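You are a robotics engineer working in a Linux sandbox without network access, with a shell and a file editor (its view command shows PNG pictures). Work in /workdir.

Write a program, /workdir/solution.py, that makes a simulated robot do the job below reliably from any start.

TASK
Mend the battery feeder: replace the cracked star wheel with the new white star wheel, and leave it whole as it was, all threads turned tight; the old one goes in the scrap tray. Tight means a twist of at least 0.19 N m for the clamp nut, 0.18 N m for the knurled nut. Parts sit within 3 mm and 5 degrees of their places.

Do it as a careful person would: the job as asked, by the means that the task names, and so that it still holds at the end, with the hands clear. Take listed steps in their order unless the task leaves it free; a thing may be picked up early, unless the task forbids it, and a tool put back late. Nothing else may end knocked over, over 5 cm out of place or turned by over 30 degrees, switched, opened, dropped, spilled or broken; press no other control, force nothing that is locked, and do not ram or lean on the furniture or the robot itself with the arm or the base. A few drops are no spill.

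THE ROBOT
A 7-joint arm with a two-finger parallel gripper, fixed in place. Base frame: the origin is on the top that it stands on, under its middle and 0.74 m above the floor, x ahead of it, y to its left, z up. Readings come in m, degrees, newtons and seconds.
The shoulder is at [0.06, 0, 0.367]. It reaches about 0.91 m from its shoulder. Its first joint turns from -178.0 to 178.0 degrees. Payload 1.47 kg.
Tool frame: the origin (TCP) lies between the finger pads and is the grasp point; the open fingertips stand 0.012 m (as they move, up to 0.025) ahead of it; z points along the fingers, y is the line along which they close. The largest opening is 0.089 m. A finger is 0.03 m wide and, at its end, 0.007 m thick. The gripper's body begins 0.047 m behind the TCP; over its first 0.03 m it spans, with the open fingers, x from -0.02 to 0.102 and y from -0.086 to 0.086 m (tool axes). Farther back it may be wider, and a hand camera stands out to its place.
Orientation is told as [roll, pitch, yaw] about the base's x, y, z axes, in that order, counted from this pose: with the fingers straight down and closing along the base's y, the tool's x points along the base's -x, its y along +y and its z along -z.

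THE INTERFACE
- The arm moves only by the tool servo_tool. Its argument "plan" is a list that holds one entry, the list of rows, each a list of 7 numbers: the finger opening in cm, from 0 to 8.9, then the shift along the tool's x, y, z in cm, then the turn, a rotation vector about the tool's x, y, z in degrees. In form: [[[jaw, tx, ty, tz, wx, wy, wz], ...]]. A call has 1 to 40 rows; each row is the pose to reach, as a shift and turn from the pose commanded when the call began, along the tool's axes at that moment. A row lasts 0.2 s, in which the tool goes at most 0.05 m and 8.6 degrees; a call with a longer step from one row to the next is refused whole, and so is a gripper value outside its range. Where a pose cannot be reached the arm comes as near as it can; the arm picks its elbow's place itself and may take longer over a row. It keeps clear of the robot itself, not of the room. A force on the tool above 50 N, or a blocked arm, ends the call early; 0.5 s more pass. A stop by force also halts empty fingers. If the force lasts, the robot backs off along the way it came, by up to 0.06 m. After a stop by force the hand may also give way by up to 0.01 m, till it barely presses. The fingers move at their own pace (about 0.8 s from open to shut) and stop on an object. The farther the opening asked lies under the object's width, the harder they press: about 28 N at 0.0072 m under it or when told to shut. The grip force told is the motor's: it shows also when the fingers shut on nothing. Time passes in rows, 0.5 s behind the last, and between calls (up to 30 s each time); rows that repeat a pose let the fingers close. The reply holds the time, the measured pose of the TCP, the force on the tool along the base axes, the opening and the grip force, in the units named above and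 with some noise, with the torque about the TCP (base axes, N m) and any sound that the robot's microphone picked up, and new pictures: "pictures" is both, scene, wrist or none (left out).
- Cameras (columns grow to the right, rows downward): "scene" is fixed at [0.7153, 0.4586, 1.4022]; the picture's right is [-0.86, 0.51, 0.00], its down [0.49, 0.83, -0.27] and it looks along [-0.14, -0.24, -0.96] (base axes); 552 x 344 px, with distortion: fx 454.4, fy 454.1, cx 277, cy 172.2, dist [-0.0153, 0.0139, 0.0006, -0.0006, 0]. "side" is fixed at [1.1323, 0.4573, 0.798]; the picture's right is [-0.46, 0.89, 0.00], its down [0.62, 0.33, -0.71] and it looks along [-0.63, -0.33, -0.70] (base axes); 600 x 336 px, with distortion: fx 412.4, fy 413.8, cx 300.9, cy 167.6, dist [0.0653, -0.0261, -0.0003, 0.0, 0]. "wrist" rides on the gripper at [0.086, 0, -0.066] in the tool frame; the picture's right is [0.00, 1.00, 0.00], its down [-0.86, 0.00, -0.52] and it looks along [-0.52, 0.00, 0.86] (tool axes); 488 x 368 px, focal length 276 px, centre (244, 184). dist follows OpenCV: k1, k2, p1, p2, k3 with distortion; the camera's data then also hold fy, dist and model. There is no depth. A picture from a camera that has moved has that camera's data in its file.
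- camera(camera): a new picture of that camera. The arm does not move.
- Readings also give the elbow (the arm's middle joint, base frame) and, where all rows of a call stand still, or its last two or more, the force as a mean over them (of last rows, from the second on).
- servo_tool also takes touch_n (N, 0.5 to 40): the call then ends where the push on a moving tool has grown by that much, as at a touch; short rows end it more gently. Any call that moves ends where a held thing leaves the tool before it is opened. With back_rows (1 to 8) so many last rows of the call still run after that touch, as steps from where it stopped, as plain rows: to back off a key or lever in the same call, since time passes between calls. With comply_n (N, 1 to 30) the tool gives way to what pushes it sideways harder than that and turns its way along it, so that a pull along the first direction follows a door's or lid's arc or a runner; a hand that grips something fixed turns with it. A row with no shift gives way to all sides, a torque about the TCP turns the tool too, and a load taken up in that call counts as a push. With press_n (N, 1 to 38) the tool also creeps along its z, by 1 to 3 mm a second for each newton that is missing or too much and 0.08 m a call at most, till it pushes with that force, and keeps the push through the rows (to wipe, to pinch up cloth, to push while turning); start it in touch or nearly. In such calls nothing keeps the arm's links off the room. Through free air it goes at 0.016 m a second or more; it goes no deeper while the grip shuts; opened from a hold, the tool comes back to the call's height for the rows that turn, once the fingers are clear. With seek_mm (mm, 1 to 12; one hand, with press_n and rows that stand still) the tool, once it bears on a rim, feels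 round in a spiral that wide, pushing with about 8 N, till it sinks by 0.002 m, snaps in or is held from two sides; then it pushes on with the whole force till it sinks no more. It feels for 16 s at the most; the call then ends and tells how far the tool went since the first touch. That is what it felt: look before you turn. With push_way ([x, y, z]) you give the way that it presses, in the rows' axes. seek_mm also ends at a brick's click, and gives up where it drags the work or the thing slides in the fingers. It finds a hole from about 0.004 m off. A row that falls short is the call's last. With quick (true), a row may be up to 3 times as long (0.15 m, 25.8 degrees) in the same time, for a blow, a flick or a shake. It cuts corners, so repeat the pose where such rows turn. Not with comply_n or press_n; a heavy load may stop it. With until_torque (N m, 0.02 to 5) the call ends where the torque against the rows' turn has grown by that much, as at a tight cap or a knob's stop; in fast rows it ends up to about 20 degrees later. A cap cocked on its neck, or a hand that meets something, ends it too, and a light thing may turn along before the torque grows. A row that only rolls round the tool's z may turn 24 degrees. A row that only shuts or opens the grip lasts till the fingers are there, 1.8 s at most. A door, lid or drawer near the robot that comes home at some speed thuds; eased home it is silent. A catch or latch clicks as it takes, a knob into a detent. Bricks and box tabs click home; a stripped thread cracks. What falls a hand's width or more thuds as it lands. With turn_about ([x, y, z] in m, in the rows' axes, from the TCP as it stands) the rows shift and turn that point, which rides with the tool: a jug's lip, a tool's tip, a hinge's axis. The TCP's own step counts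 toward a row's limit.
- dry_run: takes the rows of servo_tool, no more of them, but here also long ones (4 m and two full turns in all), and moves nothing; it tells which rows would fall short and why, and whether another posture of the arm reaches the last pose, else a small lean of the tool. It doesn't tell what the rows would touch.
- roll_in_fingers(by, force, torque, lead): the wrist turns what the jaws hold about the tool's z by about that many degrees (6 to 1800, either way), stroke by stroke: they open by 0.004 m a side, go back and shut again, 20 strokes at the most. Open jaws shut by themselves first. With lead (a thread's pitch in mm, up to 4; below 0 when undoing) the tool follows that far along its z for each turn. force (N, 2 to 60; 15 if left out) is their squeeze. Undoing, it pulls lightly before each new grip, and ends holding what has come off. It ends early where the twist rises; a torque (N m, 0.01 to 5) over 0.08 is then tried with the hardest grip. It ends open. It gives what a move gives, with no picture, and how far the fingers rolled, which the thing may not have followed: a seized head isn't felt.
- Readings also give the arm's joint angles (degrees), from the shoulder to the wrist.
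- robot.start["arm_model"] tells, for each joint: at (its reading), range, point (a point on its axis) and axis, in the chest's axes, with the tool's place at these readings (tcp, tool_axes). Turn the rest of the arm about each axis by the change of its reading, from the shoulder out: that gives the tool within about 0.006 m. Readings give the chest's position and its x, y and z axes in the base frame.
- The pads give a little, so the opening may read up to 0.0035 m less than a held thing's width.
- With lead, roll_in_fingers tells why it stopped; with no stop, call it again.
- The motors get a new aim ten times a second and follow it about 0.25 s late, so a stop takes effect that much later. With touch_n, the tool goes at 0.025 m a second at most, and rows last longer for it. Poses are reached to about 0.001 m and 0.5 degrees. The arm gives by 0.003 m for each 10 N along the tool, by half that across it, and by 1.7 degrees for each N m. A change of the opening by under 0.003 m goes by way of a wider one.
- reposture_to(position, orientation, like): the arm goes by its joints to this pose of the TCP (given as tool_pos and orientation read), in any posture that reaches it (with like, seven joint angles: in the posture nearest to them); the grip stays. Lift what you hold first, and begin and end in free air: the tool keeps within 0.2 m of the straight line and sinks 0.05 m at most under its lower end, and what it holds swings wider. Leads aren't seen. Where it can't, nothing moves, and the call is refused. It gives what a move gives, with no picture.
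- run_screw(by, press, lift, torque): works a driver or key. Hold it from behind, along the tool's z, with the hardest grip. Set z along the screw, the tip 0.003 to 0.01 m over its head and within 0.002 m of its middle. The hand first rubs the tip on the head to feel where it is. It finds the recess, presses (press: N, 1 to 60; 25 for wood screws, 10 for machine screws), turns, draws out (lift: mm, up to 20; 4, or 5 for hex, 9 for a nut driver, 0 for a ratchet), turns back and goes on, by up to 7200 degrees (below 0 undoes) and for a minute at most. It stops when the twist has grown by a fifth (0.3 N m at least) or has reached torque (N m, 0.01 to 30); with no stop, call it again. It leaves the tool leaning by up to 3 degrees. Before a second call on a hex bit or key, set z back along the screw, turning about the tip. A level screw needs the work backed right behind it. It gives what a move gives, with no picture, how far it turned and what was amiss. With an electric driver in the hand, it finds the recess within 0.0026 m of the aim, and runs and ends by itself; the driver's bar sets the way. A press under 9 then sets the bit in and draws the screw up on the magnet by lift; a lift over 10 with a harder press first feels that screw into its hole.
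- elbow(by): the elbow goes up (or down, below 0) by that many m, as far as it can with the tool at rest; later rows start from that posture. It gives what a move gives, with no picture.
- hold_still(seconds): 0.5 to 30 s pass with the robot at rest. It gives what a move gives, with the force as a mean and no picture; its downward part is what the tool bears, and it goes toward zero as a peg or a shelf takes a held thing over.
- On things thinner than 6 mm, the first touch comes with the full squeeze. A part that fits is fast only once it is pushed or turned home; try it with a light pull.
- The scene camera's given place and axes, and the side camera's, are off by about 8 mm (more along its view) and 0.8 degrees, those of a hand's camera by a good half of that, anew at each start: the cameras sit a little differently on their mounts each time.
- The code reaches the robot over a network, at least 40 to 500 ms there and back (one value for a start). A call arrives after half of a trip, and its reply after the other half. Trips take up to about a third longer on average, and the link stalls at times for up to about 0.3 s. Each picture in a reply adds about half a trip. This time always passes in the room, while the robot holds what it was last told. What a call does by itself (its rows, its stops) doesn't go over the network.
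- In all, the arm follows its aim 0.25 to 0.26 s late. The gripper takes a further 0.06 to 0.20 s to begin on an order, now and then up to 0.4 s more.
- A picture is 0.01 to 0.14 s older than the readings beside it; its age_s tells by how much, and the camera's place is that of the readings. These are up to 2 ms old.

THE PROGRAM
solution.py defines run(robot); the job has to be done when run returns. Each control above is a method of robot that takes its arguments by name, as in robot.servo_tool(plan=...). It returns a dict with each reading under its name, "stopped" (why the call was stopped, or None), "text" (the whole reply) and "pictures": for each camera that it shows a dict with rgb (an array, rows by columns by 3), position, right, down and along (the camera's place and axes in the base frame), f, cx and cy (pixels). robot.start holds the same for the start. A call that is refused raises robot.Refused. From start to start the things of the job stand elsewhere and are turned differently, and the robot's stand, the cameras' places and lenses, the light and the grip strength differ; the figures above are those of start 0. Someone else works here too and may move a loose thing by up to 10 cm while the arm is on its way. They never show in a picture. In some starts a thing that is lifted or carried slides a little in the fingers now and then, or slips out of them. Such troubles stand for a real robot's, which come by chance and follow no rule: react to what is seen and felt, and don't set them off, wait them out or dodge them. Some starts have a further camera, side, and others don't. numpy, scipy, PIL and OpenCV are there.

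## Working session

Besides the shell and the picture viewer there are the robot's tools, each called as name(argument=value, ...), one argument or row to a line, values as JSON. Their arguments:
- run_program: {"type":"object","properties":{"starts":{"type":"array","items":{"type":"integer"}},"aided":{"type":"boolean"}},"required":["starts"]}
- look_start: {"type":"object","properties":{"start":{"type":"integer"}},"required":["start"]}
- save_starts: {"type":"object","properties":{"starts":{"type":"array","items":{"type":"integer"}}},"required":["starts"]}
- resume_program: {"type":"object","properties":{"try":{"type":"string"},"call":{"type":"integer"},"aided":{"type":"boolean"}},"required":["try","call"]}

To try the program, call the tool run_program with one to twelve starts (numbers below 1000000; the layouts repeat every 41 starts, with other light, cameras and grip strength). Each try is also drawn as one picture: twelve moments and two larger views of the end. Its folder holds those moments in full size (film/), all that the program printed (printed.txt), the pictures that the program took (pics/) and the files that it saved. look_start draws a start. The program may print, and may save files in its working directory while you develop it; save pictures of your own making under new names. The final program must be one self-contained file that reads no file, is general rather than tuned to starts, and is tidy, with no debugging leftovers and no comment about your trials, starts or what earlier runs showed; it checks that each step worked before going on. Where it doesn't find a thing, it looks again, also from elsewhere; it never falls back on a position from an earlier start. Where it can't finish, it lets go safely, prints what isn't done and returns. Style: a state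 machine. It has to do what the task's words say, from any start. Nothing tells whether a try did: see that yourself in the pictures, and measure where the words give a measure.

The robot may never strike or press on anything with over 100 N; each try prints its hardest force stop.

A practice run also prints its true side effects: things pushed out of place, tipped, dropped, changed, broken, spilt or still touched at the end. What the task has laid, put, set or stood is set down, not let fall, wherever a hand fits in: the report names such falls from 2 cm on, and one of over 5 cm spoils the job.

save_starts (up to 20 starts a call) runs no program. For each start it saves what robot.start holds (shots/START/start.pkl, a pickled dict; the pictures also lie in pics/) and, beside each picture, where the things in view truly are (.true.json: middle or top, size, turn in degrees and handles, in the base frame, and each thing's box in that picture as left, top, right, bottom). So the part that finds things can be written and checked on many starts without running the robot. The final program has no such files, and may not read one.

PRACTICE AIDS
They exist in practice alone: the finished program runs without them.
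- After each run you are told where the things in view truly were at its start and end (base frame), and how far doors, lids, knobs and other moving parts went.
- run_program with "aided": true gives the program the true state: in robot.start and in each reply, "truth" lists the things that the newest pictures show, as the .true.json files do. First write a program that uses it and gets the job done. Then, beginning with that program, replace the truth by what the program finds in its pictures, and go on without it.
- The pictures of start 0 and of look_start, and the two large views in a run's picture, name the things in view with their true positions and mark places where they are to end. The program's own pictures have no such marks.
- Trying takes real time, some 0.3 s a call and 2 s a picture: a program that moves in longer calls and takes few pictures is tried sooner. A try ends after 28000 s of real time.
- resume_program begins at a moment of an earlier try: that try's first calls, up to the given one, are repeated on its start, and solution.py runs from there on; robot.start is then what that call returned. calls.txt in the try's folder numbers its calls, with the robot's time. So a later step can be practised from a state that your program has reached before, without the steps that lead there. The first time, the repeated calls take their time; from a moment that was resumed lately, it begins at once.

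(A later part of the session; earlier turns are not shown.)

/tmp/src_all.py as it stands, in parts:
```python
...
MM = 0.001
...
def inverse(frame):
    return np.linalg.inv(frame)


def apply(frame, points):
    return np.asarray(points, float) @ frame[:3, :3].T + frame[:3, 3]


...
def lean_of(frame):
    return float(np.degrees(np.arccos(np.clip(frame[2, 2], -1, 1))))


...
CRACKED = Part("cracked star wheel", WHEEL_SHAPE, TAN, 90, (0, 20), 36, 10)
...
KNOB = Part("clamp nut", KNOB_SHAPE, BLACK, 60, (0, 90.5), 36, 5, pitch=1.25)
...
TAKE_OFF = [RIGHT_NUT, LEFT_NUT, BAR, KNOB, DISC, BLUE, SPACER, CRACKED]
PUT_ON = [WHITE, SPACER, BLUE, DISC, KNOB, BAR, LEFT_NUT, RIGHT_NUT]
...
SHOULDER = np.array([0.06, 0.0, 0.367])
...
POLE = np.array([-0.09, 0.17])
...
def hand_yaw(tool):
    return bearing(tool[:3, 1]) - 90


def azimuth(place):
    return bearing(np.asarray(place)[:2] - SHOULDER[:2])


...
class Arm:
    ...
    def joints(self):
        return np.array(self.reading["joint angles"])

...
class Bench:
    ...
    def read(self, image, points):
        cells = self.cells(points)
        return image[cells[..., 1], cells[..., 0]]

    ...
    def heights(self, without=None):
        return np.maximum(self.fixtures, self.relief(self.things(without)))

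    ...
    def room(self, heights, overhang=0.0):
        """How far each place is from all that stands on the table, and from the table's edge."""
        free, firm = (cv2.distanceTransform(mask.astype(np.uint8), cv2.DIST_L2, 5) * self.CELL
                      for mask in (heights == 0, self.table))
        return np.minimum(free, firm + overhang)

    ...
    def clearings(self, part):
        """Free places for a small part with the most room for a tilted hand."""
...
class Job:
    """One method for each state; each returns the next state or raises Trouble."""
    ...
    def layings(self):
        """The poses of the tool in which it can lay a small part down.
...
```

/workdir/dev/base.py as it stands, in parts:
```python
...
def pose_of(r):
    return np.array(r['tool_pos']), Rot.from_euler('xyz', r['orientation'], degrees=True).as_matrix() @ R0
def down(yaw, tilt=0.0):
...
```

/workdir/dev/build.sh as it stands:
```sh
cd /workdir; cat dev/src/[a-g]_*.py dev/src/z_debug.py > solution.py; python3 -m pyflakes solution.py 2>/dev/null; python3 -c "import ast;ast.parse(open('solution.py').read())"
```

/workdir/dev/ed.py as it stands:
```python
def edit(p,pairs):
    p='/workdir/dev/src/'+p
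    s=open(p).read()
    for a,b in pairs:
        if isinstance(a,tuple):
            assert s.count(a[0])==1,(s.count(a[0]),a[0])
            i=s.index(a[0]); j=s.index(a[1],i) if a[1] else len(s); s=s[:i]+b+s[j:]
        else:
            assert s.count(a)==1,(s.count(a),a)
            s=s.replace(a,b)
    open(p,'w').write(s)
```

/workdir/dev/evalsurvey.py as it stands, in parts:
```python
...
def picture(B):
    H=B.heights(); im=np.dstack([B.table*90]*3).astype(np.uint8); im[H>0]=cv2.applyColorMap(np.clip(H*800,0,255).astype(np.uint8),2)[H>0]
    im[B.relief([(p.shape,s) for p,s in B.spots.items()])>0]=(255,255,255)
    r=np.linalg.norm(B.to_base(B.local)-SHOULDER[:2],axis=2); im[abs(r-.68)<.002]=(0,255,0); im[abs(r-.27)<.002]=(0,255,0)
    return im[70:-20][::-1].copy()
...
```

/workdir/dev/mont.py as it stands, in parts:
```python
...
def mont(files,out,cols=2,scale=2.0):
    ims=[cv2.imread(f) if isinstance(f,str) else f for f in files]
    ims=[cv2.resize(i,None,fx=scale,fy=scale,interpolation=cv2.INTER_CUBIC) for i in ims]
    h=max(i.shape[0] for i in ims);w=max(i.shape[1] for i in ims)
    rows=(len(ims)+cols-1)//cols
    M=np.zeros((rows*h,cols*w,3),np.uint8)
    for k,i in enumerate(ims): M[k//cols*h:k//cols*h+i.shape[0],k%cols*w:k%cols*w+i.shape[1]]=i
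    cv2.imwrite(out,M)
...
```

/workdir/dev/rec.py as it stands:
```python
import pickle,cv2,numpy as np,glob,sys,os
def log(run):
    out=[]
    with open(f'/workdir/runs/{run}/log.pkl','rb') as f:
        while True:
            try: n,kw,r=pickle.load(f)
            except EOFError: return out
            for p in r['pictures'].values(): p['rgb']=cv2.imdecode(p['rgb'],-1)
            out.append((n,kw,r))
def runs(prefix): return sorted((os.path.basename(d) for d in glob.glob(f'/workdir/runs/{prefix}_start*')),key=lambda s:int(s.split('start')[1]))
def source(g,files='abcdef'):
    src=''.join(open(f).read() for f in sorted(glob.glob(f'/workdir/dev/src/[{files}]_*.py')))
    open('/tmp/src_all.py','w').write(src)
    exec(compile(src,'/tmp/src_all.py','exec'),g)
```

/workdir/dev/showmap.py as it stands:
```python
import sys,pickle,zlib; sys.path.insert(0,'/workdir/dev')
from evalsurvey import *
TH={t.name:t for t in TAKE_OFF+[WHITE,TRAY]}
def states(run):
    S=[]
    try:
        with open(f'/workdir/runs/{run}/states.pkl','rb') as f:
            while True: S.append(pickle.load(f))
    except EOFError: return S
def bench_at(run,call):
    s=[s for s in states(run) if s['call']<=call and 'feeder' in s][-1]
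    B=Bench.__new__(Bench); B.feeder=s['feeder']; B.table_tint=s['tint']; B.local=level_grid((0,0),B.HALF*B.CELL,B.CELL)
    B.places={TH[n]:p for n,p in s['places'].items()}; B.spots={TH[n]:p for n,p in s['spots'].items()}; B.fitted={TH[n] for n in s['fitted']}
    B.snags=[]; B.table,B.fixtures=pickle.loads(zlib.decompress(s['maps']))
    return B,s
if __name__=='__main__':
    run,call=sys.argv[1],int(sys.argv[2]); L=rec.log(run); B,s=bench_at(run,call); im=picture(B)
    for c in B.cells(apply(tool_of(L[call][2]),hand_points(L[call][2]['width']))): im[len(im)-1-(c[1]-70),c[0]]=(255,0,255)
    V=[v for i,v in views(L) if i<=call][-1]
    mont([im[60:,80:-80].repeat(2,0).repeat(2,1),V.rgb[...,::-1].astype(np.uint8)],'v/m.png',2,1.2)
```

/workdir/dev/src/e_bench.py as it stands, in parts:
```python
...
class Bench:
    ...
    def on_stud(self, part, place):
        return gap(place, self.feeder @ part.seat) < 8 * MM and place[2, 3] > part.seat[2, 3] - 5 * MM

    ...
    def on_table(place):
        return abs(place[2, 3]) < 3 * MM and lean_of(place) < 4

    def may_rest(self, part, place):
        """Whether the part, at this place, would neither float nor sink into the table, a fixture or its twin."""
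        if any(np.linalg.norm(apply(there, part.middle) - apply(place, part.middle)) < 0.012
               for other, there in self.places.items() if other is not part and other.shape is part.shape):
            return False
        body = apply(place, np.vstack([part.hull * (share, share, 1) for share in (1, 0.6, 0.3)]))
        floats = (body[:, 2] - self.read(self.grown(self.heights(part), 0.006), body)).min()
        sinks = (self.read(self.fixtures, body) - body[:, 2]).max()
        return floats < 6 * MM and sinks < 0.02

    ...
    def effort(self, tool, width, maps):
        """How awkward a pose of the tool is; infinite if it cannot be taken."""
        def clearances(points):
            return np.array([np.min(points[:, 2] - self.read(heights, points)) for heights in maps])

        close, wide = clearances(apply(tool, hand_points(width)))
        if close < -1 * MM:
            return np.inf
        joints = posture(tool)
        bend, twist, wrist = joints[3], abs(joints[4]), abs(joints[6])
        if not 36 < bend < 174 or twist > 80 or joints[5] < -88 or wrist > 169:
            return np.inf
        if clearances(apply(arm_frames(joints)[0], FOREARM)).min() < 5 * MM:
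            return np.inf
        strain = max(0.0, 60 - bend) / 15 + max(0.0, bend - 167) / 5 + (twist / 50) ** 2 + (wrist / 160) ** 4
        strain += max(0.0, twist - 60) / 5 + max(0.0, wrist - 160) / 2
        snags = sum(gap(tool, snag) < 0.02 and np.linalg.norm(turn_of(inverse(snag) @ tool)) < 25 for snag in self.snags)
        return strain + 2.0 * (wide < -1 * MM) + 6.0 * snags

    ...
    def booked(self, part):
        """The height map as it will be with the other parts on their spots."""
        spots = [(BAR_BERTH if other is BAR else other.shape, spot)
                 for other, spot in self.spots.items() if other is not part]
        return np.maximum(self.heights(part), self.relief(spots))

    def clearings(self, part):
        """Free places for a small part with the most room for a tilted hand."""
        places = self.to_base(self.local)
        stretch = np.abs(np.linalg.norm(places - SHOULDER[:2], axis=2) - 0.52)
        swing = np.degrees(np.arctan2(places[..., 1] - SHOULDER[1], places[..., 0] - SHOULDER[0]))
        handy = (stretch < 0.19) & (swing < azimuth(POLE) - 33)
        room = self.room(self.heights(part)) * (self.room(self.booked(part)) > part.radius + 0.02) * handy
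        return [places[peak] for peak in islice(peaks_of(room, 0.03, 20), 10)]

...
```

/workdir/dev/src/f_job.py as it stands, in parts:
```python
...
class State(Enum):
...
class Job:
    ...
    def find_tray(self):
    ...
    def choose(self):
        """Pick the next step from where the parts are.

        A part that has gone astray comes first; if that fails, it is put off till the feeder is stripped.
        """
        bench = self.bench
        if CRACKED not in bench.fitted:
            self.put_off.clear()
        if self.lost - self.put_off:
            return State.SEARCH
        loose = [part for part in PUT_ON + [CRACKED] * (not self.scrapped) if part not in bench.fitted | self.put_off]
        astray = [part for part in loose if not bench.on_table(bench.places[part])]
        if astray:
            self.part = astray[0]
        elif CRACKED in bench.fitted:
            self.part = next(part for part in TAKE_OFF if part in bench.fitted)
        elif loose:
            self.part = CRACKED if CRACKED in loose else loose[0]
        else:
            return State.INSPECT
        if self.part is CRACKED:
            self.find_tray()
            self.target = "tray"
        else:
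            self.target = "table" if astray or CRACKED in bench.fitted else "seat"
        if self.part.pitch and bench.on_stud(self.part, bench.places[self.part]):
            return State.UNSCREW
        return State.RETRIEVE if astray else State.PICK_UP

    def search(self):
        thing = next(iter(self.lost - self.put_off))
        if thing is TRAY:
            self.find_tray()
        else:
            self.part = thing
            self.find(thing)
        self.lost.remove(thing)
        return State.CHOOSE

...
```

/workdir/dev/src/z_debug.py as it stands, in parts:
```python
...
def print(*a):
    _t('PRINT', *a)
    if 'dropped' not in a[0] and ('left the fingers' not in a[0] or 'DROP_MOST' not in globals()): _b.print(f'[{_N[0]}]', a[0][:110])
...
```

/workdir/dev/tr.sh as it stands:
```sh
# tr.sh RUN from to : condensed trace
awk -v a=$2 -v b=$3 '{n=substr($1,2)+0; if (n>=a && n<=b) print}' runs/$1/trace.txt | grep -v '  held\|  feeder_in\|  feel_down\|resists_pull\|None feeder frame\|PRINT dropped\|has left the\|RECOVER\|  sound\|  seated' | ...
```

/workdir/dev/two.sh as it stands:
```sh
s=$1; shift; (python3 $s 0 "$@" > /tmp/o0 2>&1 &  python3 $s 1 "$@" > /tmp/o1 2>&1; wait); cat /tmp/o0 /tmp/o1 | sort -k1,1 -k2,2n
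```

run_program(
  starts=[10,11,12,2,20,23,27,36],
  aided=true,
)

```text
start 10: the program ran to its end; ended at 1339 s after 600 calls; force stops 0; side effects: none; picture: runs/031_start10/film.png
truly, at the start (base frame, m): star wheel middle [0.28, 0.201, 0.011], turned -152.0 degrees; star wheel middle [0.5, 0.13, 0.069], turned 180.0 degrees; clamp disc middle [0.5, 0.13, 0.085], turned 180.0 degrees; guard bar middle [0.5, 0.13, 0.12], turned 180.0 degrees; clamp nut middle [0.5, 0.13, 0.102], turned 180.0 degrees; knurled nut middle [0.602, 0.13, 0.134], turned -180.0 degrees; knurled nut middle [0.398, 0.13, 0.134], turned 180.0 degrees; cracked star wheel middle [0.5, 0.13, 0.031], turned 180.0 degrees; scrap tray top [0.79, 0.05, 0.004], turned -180.0 degrees; leaflet middle [0.387, -0.166, 0.133], turned -170.0 degrees
truly, at the end (base frame, m): star wheel middle [0.5, 0.13, 0.031], turned 180.0 degrees; star wheel middle [0.5, 0.13, 0.069], turned 180.0 degrees; clamp disc middle [0.5, 0.13, 0.085], turned 175.0 degrees; guard bar middle [0.501, 0.13, 0.12], turned 180.0 degrees; clamp nut middle [0.5, 0.13, 0.102], turned 166.0 degrees; knurled nut middle [0.602, 0.13, 0.134], turned 64.0 degrees; knurled nut middle [0.398, 0.13, 0.134], turned 107.0 degrees; cracked star wheel middle [0.792, 0.05, 0.015], turned 165.0 degrees; scrap tray top [0.79, 0.05, 0.004], turned -180.0 degrees; scrap tray middle [0.79, 0.05, 0.018], turned -180.0 degrees; leaflet middle [0.387, -0.166, 0.133], turned -170.0 degrees
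[600] The feeder is mended and the cracked star wheel is in the scrap tray.

start 11: the program ran to its end; ended at 1112 s after 564 calls; force stops 0; side effects: none; picture: runs/031_start11/film.png
truly, at the start (base frame, m): star wheel middle [0.174, 0.335, 0.011], turned -1.0 degrees; star wheel middle [0.4, 0.23, 0.069], turned 180.0 degrees; clamp disc middle [0.4, 0.23, 0.085], turned 180.0 degrees; guard bar middle [0.4, 0.23, 0.12], turned 180.0 degrees; knurled nut middle [0.502, 0.23, 0.134], turned -180.0 degrees; knurled nut middle [0.298, 0.23, 0.134], turned 180.0 degrees; cracked star wheel middle [0.4, 0.23, 0.031], turned 180.0 degrees; scrap tray top [0.69, 0.15, 0.004], turned -180.0 degrees; leaflet middle [0.504, -0.082, 0.133], turned -179.0 degrees
truly, at the end (base frame, m): star wheel middle [0.4, 0.23, 0.031], turned 0.0 degrees; star wheel middle [0.4, 0.23, 0.069], turned 180.0 degrees; clamp disc middle [0.4, 0.231, 0.085], turned -159.0 degrees; guard bar middle [0.401, 0.23, 0.12], turned -180.0 degrees; knurled nut middle [0.502, 0.23, 0.134], turned 112.0 degrees; knurled nut middle [0.298, 0.23, 0.134], turned 32.0 degrees; cracked star wheel middle [0.69, 0.15, 0.015], turned -14.0 degrees; scrap tray top [0.69, 0.15, 0.004], turned 180.0 degrees; scrap tray middle [0.69, 0.15, 0.018], turned 180.0 degrees; leaflet middle [0.504, -0.082, 0.133], turned -179.0 degrees
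[564] The feeder is mended and the cracked star wheel is in the scrap tray.

start 12: the program ran to its end; ended at 1117 s after 583 calls; force stops 0; side effects: none; picture: runs/031_start12/film.png
truly, at the start (base frame, m): star wheel middle [0.307, 0.362, 0.011], turned 135.0 degrees; star wheel middle [0.55, 0.28, 0.069], turned 180.0 degrees; clamp disc middle [0.55, 0.28, 0.085], turned 180.0 degrees; guard bar middle [0.55, 0.28, 0.12], turned 180.0 degrees; knurled nut middle [0.652, 0.28, 0.134], turned 180.0 degrees; knurled nut middle [0.448, 0.28, 0.134], turned 180.0 degrees; cracked star wheel middle [0.55, 0.28, 0.031], turned 180.0 degrees; scrap tray top [0.84, 0.2, 0.004], turned 180.0 degrees; leaflet middle [0.406, 0.027, 0.133], turned -165.0 degrees
truly, at the end (base frame, m): star wheel middle [0.55, 0.28, 0.031], turned 90.0 degrees; star wheel middle [0.55, 0.28, 0.069], turned 180.0 degrees; clamp disc middle [0.549, 0.28, 0.085], turned -144.0 degrees; guard bar middle [0.55, 0.28, 0.12], turned 180.0 degrees; knurled nut middle [0.652, 0.28, 0.134], turned 11.0 degrees; knurled nut middle [0.448, 0.28, 0.134], turned 85.0 degrees; cracked star wheel middle [0.841, 0.198, 0.015], turned 150.0 degrees; scrap tray top [0.84, 0.2, 0.004], turned 180.0 degrees; scrap tray middle [0.84, 0.2, 0.018], turned 180.0 degrees; leaflet middle [0.406, 0.027, 0.133], turned -165.0 degrees
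[583] The feeder is mended and the cracked star wheel is in the scrap tray.

start 2: the program ran to its end; ended at 1181 s after 620 calls; force stops 0; side effects: none; picture: runs/031_start2/film.png
truly, at the start (base frame, m): star wheel middle [0.242, 0.177, 0.011], turned -168.0 degrees; star wheel middle [0.55, 0.28, 0.069], turned 180.0 degrees; clamp disc middle [0.55, 0.28, 0.085], turned 180.0 degrees; guard bar middle [0.55, 0.28, 0.12], turned 180.0 degrees; knurled nut middle [0.652, 0.28, 0.134], turned 180.0 degrees; knurled nut middle [0.448, 0.28, 0.134], turned 180.0 degrees; cracked star wheel middle [0.55, 0.28, 0.031], turned 180.0 degrees; scrap tray top [0.84, 0.2, 0.004], turned 180.0 degrees; leaflet middle [0.437, -0.038, 0.133], turned 177.0 degrees
truly, at the end (base frame, m): star wheel middle [0.55, 0.28, 0.031], turned 180.0 degrees; star wheel middle [0.55, 0.28, 0.069], turned 180.0 degrees; clamp disc middle [0.55, 0.28, 0.085], turned 179.0 degrees; guard bar middle [0.551, 0.28, 0.12], turned 180.0 degrees; clamp nut middle [0.55, 0.28, 0.102], turned 133.0 degrees; knurled nut middle [0.652, 0.28, 0.134], turned 154.0 degrees; knurled nut middle [0.448, 0.28, 0.134], turned -169.0 degrees; cracked star wheel middle [0.842, 0.199, 0.015], turned 150.0 degrees; scrap tray top [0.84, 0.2, 0.004], turned 180.0 degrees; scrap tray middle [0.84, 0.2, 0.018], turned 180.0 degrees; leaflet middle [0.437, -0.038, 0.133], turned 177.0 degrees
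[620] The feeder is mended and the cracked star wheel is in the scrap tray.

start 20: the program ran to its end; ended at 1014 s after 560 calls; force stops 0; side effects: feeder guard on the floor; picture: runs/031_start20/film.png
truly, at the start (base frame, m): star wheel middle [0.213, 0.062, 0.011], turned -14.0 degrees; star wheel middle [0.45, 0.13, 0.069], turned 180.0 degrees; clamp disc middle [0.45, 0.13, 0.085], turned 180.0 degrees; guard bar middle [0.45, 0.13, 0.12], turned 180.0 degrees; knurled nut middle [0.552, 0.13, 0.134], turned 180.0 degrees; knurled nut middle [0.348, 0.13, 0.134], turned 180.0 degrees; cracked star wheel middle [0.45, 0.13, 0.031], turned 180.0 degrees; scrap tray top [0.74, 0.05, 0.004], turned 180.0 degrees
truly, at the end (base frame, m): star wheel middle [0.45, 0.13, 0.031], turned 0.0 degrees; star wheel middle [0.45, 0.13, 0.069], turned 180.0 degrees; clamp disc middle [0.45, 0.13, 0.085], turned 62.0 degrees; clamp nut middle [0.45, 0.13, 0.102], turned -75.0 degrees; knurled nut middle [0.618, 0.273, 0.01], turned -29.0 degrees; knurled nut middle [0.218, 0.298, 0.01], turned 43.0 degrees; cracked star wheel middle [0.741, 0.051, 0.015], turned 165.0 degrees; scrap tray top [0.74, 0.05, 0.004], turned 180.0 degrees; leaflet middle [0.45, -0.216, 0.133], turned -178.0 degrees
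[218] Trouble: the arm was stopped: stopped in row 4: the force on the tool changed by as much as was asked; the com
[515] Trouble: the guard bar is not to be seen.
[555] Trouble: the guard bar is not to be seen.
[560] Not done: the guard bar is not in place; the left knurled nut is not in place; the right knurled nut is not in

start 23: the program ran to its end; ended at 1048 s after 553 calls; force stops 0; side effects: none; picture: runs/031_start23/film.png
truly, at the start (base frame, m): star wheel middle [0.026, 0.36, 0.011], turned -90.0 degrees; star wheel middle [0.226, 0.481, 0.069], turned -135.0 degrees; clamp disc middle [0.226, 0.481, 0.085], turned -135.0 degrees; guard bar middle [0.226, 0.481, 0.12], turned -135.0 degrees; clamp nut middle [0.226, 0.481, 0.102], turned -135.0 degrees; knurled nut middle [0.298, 0.553, 0.134], turned -135.0 degrees; knurled nut middle [0.154, 0.409, 0.134], turned -135.0 degrees; cracked star wheel middle [0.226, 0.481, 0.031], turned -135.0 degrees; scrap tray top [0.488, 0.63, 0.004], turned -135.0 degrees
truly, at the end (base frame, m): star wheel middle [0.026, 0.36, 0.011], turned -90.0 degrees; star wheel middle [0.226, 0.481, 0.069], turned -135.0 degrees; clamp disc middle [0.226, 0.481, 0.085], turned -135.0 degrees; guard bar middle [0.061, 0.542, 0.005], turned -135.0 degrees; clamp nut middle [0.415, 0.5, 0.018], turned -30.0 degrees; knurled nut middle [0.321, 0.65, 0.01], turned -8.0 degrees; knurled nut middle [0.366, 0.451, 0.01], turned 66.0 degrees; cracked star wheel middle [0.226, 0.481, 0.031], turned -135.0 degrees; scrap tray top [0.488, 0.63, 0.004], turned -135.0 degrees; leaflet middle [0.37, 0.271, 0.133], turned -139.0 degrees; scrap tray middle [0.488, 0.63, 0.018], turned -135.0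 degrees
[553] Not done: the cracked star wheel is not in the scrap tray; the white star wheel is not in place; the clamp nut

start 27: the program ran to its end; ended at 1231 s after 599 calls; force stops 0; side effects: none; picture: runs/031_start27/film.png
truly, at the start (base frame, m): star wheel middle [0.162, 0.299, 0.011], turned -109.0 degrees; star wheel middle [0.297, 0.481, 0.069], turned -135.0 degrees; clamp disc middle [0.297, 0.481, 0.085], turned -135.0 degrees; guard bar middle [0.297, 0.481, 0.12], turned -135.0 degrees; knurled nut middle [0.369, 0.553, 0.134], turned -135.0 degrees; knurled nut middle [0.225, 0.409, 0.134], turned -135.0 degrees; cracked star wheel middle [0.297, 0.481, 0.031], turned -135.0 degrees; scrap tray top [0.558, 0.63, 0.004], turned -135.0 degrees
truly, at the end (base frame, m): star wheel middle [0.297, 0.481, 0.031], turned -135.0 degrees; star wheel middle [0.297, 0.481, 0.069], turned -45.0 degrees; clamp disc middle [0.297, 0.481, 0.085], turned -147.0 degrees; guard bar middle [0.297, 0.482, 0.12], turned -135.0 degrees; clamp nut middle [0.297, 0.481, 0.102], turned 161.0 degrees; knurled nut middle [0.369, 0.553, 0.134], turned 130.0 degrees; knurled nut middle [0.225, 0.409, 0.134], turned 139.0 degrees; cracked star wheel middle [0.56, 0.631, 0.015], turned 105.0 degrees; scrap tray top [0.558, 0.63, 0.004], turned -135.0 degrees; leaflet middle [0.563, 0.266, 0.133], turned -147.0 degrees; scrap tray middle [0.558, 0.63, 0.018], turned -135.0 degrees
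[599] The feeder is mended and the cracked star wheel is in the scrap tray.

start 36: the program ran to its end; ended at 1176 s after 625 calls; force stops 0; side effects: none; picture: runs/031_start36/film.png
truly, at the start (base frame, m): star wheel middle [0.534, -0.662, 0.011], turned -19.0 degrees; star wheel middle [0.332, -0.446, 0.069], turned -45.0 degrees; clamp disc middle [0.332, -0.446, 0.085], turned -45.0 degrees; guard bar middle [0.332, -0.446, 0.12], turned -45.0 degrees; knurled nut middle [0.26, -0.373, 0.134], turned -45.0 degrees; knurled nut middle [0.404, -0.518, 0.134], turned -45.0 degrees; cracked star wheel middle [0.332, -0.446, 0.031], turned -45.0 degrees; scrap tray top [0.184, -0.184, 0.004], turned -45.0 degrees; leaflet middle [0.659, -0.3, 0.133], turned -41.0 degrees; scrap tray middle [0.184, -0.184, 0.018], turned -45.0 degrees
truly, at the end (base frame, m): star wheel middle [0.332, -0.446, 0.031], turned -135.0 degrees; star wheel middle [0.333, -0.446, 0.069], turned -135.0 degrees; clamp disc middle [0.333, -0.446, 0.085], turned -46.0 degrees; guard bar middle [0.333, -0.446, 0.12], turned -45.0 degrees; knurled nut middle [0.26, -0.373, 0.134], turned -143.0 degrees; knurled nut middle [0.404, -0.518, 0.134], turned -160.0 degrees; cracked star wheel middle [0.192, -0.191, 0.015], turned -14.0 degrees; scrap tray top [0.186, -0.184, 0.004], turned -44.0 degrees; scrap tray middle [0.186, -0.184, 0.018], turned -44.0 degrees
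[486] Trouble: it found no way there; nothing moved.
[622] The feeder is mended and the cracked star wheel is in the scrap tray.
```

```bash
cd /workdir; cut -d' ' -f1 /tmp/ev2.txt | uniq -c; grep "^FALSE" /tmp/ev2.txt | cut -c1-130 | head; sh dev/tr.sh 031_start23 195 290 | grep -v "SEARCH" | sed 's/feeder frame.*//' | head -24; echo; sh dev/tr.sh 031_start20 470 482 | tail -4;  grep -a "DROPPED\|Trouble\|tray" runs/031_start36/trace.txt | cut -c1-130 | head -20
```

```text
      5 FALSE
      7 OFF
     14 empty
     43 good
FALSE 023_start4 117 left knurl None ([0.33, 0.491, 0.029], 92) was None
FALSE 023_start5 213 clamp nut None ([0.53, -0.428, 0.011], 179) was [530
FALSE 023_start6 121 guard bar None ([0.153, 0.622, 0.07], 2) was None
FALSE 028_start12 236 clamp disc None ([0.549, 0.279, 0.097], 24) was [550
FALSE 028_start15 519 guard bar None ([0.551, 0.302, 0.014], 7) was [551
[202] DROPPED clamp nut at [-142, 119, 70] y145.9 l179.8
[214]   locate clamp nut [402, 507, 17] y-1.5 l89.9 
[214]   TRUTH [([0.402, 0.518, 0.018], 90)]
[214] RETRIEVE clamp nut table
[214]   plan_turn [402, 516, 37] y-91.5 l180.0
[223] LAY_DOWN clamp nut table
[236]   locate clamp nut [417, 504, 16] y-29.8 l90.0 
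[236]   TRUTH [([0.412, 0.496, 0.018], 90)]
[236] RETRIEVE clamp nut table
[236]   plan_turn [410, 492, 36] y60.2 l180.0
[245] LAY_DOWN clamp nut table
[258]   locate clamp nut [420, 509, 17] y-30.0 l89.8 
[258]   TRUTH [([0.415, 0.501, 0.018], 90)]
[258] RETRIEVE clamp nut table
[258]   plan_turn [413, 498, 37] y60.0 l180.0
[265] LAY_DOWN clamp nut table
[278]   locate clamp nut [419, 505, 17] y-29.9 l89.4 
[278]   TRUTH [([0.414, 0.497, 0.018], 90)]
[278] RETRIEVE clamp nut table
[278]   plan_turn [412, 494, 37] y60.0 l180.0
[285] LAY_DOWN clamp nut table

[471] FIT guard bar seat
[475] DROPPED guard bar at [-2, 2, 179] y179.8 l172.5
[477] SEARCH guard bar seat
[18 29s]   spot scrap tray None sup 0.92
[18 29s]   spot scrap tray [182.9, -183.0, 0.0] y135.2 l0.0 sup 0.90
[164 354s] DROPPED clamp disc at [0.0, -0.1, 122.9] y-90.2 l179.7
[164 354s] PRINT Trouble: the clamp disc has left the fingers.
[200 413s] DROPPED blue star wheel at [1.0, -0.1, 173.3] y15.2 l179.8
[200 413s] PRINT Trouble: the blue star wheel has left the fingers.
[239 476s] DROPPED spacer at [-0.2, -0.4, 95.5] y45.0 l179.7
[239 476s] PRINT Trouble: the spacer has left the fingers.
[268 524s]   spot scrap tray [183.7, -183.7, 0.0] y135.2 l0.0 sup 0.81
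[268 524s] PICK_UP cracked star wheel tray
[278 540s] PUT_DOWN cracked star wheel tray
[449 827s] DROPPED left knurled nut at [-86.9, 84.2, 182.2] y62.0 l179.9
[449 827s] PRINT Trouble: the left knurled nut has left the fingers.
[486 899s] PRINT Trouble: it found no way there; nothing moved.
[620 1173s]   spot scrap tray [186.6, -183.6, 0.0] y136.2 l0.0 sup 0.81
[622 1176s] PRINT The feeder is mended and the cracked star wheel is in the scrap tray.
```

```bash
cd /workdir && cat > /tmp/t.py <<'E'
import sys; sys.path.insert(0,'/workdir/dev')
from showmap import *
L=rec.log('031_start36'); last=None
for i,(n,kw,r) in enumerate(L):
    for t in r.get('truth',[]):
        if t['name']=='scrap tray' and 'centre' in t:
            k=(t['centre'],t['yaw'])
            if k!=last: print(i,k,r['tool_pos']); last=k
for run,N,nm in (('023_start4',117,'knurled nut'),('023_start6',121,'guard bar')):
    print(run,[(t['centre'],t.get('tilt')) for t in rec.log(run)[N][2]['truth'] if t['name']==nm])
run,call='031_start23',258
B,s=bench_at(run,call); J=Job(type('R',(),{'start':rec.log(run)[call][2]})); J.bench=B; J.part=KNOB; Fi=inverse(B.feeder)
lay=J.layings(); room=B.room(B.heights(KNOB))
for c in B.clearings(KNOB):
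    o=[(round(e,1),round(a,1),round(hand_yaw(t)),round(180-lean_of(t))) for t,e,a in lay if np.linalg.norm(t[:2,3]-c)<0.03]
    print(np.round(c,2),np.round(apply(Fi,(*c,0))[:2],2),round(float(B.read(room,c)),3),len(o),sorted(o,key=lambda x:x[0]+x[1])[:3])
im=picture(B); mont([im[60:,40:-40].repeat(2,0).repeat(2,1)],'v/m.png',1,1.0)
E
python3 /tmp/t.py
```

```text
0 ([0.184, -0.184, 0.018], -45.0) [0.4565, -0.0777, 0.3413]
482 ([0.186, -0.184, 0.018], -44.0) [0.1988, -0.3258, 0.0338]
023_start4 [([0.43, 0.529, 0.01], 0), ([0.146, 0.376, 0.01], 0)]
023_start6 [([0.153, 0.623, 0.07], 1)]
[0.56 0.5 ] [-0.25  0.22] 0.05 3 [(np.float64(3.1), 15, -150, 0), (np.float64(3.1), 15, -120, 0), (np.float64(3.1), 15, -90, 0)]
[0.41 0.5 ] [-0.14  0.12] 0.048 16 [(np.float64(0.0), 15, -180, 0), (np.float64(0.0), 15, -150, 0), (np.float64(0.0), 15, -120, 15)]
[0.32 0.41] [-0.02  0.12] 0.042 7 [(np.float64(0.0), 15, -60, 0), (np.float64(0.3), 15, 0, 0), (np.float64(2.0), 15, -150, 15)]
[0.26 0.36] [0.06 0.11] 0.039 11 [(np.float64(0.0), 15, -90, 0), (np.float64(0.0), 15, -60, 0), (np.float64(0.3), 15, 0, 0)]
[0.2 0.3] [0.15 0.11] 0.039 11 [(np.float64(0.0), 15, -90, 0), (np.float64(0.1), 15, -30, 0), (np.float64(0.3), 15, 0, 0)]
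```

View /workdir/v/m.png

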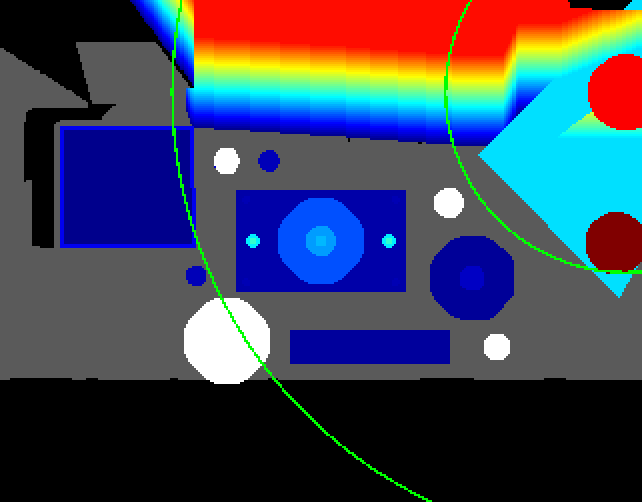

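```bash
cd /workdir && python3 - <<'E'
import sys; sys.path.insert(0,'dev')
from ed import edit
edit('e_bench.py',[('''        swing = np.degrees(np.arctan2(places[..., 1] - SHOULDER[1], places[..., 0] - SHOULDER[0]))
        handy = (stretch < 0.19) & (swing < azimuth(POLE) - 33)
        room = self.room(self.heights(part)) * (self.room(self.booked(part)) > part.radius + 0.02) * handy
''','''        room = self.room(self.heights(part)) * (self.room(self.booked(part)) > part.radius + 0.02) * (stretch < 0.19)
'''),
('''        strain += max(0.0, twist - 60) / 5 + max(0.0, wrist - 160) / 2
''','''        strain += max(0.0, twist - 60) / 5 + max(0.0, wrist - 160) / 2
        strain += max(0.0, 22 - abs(joints[0] - azimuth(POLE))) / 3
'''),
('''    def may_rest(self, part, place):''','''    def can_wait(self, part):
        """Whether the part is a nut that lies on the table, where it is in no other part's way."""
        return part.pitch and apply(self.places[part], part.hull)[:, 2].min() < 4 * MM

    def may_rest(self, part, place):''')])
edit('f_job.py',[(('''        A part that has gone astray comes first;''','''    def search(self):'''),
'''        A part that has gone astray comes first; if that fails, it is put off till the feeder is stripped.
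        A toppled nut waits for its turn, when the table is emptier.
        """
        bench = self.bench
        stripping = CRACKED in bench.fitted
        if not stripping:
            self.put_off.clear()
        if self.lost - self.put_off:
            return State.SEARCH
        loose = [part for part in [CRACKED] * (not self.scrapped) + PUT_ON if part not in bench.fitted | self.put_off]
        astray = [part for part in loose if not bench.on_table(bench.places[part])]
        queue = [part for part in astray if not bench.can_wait(part)]
        queue += [part for part in TAKE_OFF if part in bench.fitted] if stripping else loose
        if not queue:
            return State.INSPECT
        self.part = part = queue[0]
        if part is CRACKED:
            self.find_tray()
            self.target = "tray"
        else:
            self.target = "table" if stripping or part in astray else "seat"
        if part.pitch and bench.on_stud(part, bench.places[part]):
            return State.UNSCREW
        return State.RETRIEVE if part in astray else State.PICK_UP

''')])
E
cat > /tmp/t.py <<'E'
import sys; sys.path.insert(0,'/workdir/dev')
from rec import *
for run in runs('024'):
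    j=[r['joint angles'][0] for n,kw,r in log(run)]; print(run[4:],round(min(j)),round(max(j)),end=' | ')
E
python3 /tmp/t.py; echo; sh dev/two.sh dev/evalplan.py | grep -v '\[\]' | cut -c1-200; sh dev/two.sh dev/evalseat.py | awk '{$1=""; print}' | sort | uniq -c
```

```text
start63 -20 83 | start64 14 124 | start66 -34 77 | start68 12 113 | start69 14 124 | start70 29 131 | start71 -73 57 | start72 18 118 | start74 18 116 | start75 18 116 | start78 -24 90 | start80 -113 -6 | 
0 0.9 ['cracked>tray t12 e0.1/0.3']
1 1.0 ['cracked>tray t22 e0.2/1.7']
10 0.9 ['cracked>tray t12 e0.1/0.4']
12 1.0 ['cracked>tray t32 e0.4/0.7']
13 3.4 ['clamp n>table t-12 e0.1/1.0', 'cracked>tray t22 e0.0/0.4', 'clamp n>seat t0 e2.5/0.2']
14 1.0 ['cracked>tray t32 e0.4/0.7']
15 1.0 ['cracked>tray t22 e0.4/1.1']
16 1.2 ['cracked>tray t32 e0.7/1.1']
17 1.1 ['cracked>tray t32 e0.9/1.0']
18 0.9 ['cracked>tray t12 e0.0/0.1', 'white s>seat t-12 e0.1/0.2']
2 0.9 ['cracked>tray t32 e0.4/0.8']
20 0.8 ['white s>seat t-22 e0.1/0.3']
21 0.9 ['cracked>tray t22 e0.8/0.9', 'white s>seat t-12 e0.0/0.3']
22 1.0 ['cracked>tray t32 e0.4/0.8']
23 0.9 ['cracked>tray t22 e0.0/0.2']
24 0.9 ['cracked>tray t32 e1.0/0.4']
26 0.9 ['cracked>tray t22 e0.0/0.4', 'white s>seat t-12 e2.1/0.5']
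27 1.6 ['cracked>tray t32 e1.0/0.7']
28 0.9 ['cracked>tray t22 e0.0/0.3']
29 1.3 ['clamp d>table t12 e0.0/0.4', 'cracked>tray t32 e0.5/1.6', 'clamp d>seat t12 e0.2/0.2']
3 1.0 ['cracked>tray t22 e0.1/0.4', 'white s>seat t-12 e0.7/0.4']
30 0.9 ['cracked>tray t12 e0.0/0.4']
31 1.4 ['cracked>tray t32 e0.9/0.9']
32 0.8 ['white s>seat t-22 e2.7/0.4']
33 1.0 ['cracked>tray t32 e0.9/0.9', 'white s>seat t0 e2.2/0.1']
34 1.4 ['cracked>tray t32 e0.9/1.0']
35 1.7 ['cracked>tray t12 e0.0/0.2', 'white s>seat t12 e2.7/0.6']
36 1.0 ['white s>seat t32 e1.0/1.1']
38 1.0 ['cracked>tray t32 e0.5/1.8', 'white s>seat t-12 e0.5/0.3']
39 1.0 ['cracked>tray t-12 e0.1/0.2', 'white s>seat t32 e0.5/1.1']
4 0.9 ['cracked>tray t32 e0.9/0.8']
5 0.9 ['white s>seat t22 e0.5/0.9']
6 1.1 ['cracked>tray t32 e0.5/1.7']
7 0.9 ['cracked>tray t22 e0.2/1.7']
8 1.0 ['cracked>tray t32 e0.5/1.6']
9 1.7 ['cracked>tray t32 e0.5/1.8']
     40  [6, 6, 6, 6, 6, 6, 6, 6]
```

```bash
cd /workdir && sh dev/build.sh && python3 -c "
import importlib.util,os; os.chdir('/tmp'); s=importlib.util.spec_from_file_location('s','/workdir/solution.py'); m=importlib.util.module_from_spec(s); s.loader.exec_module(m); print('ok', hasattr(m,'DROP_PLAN'))"
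```

```text
ok False
```

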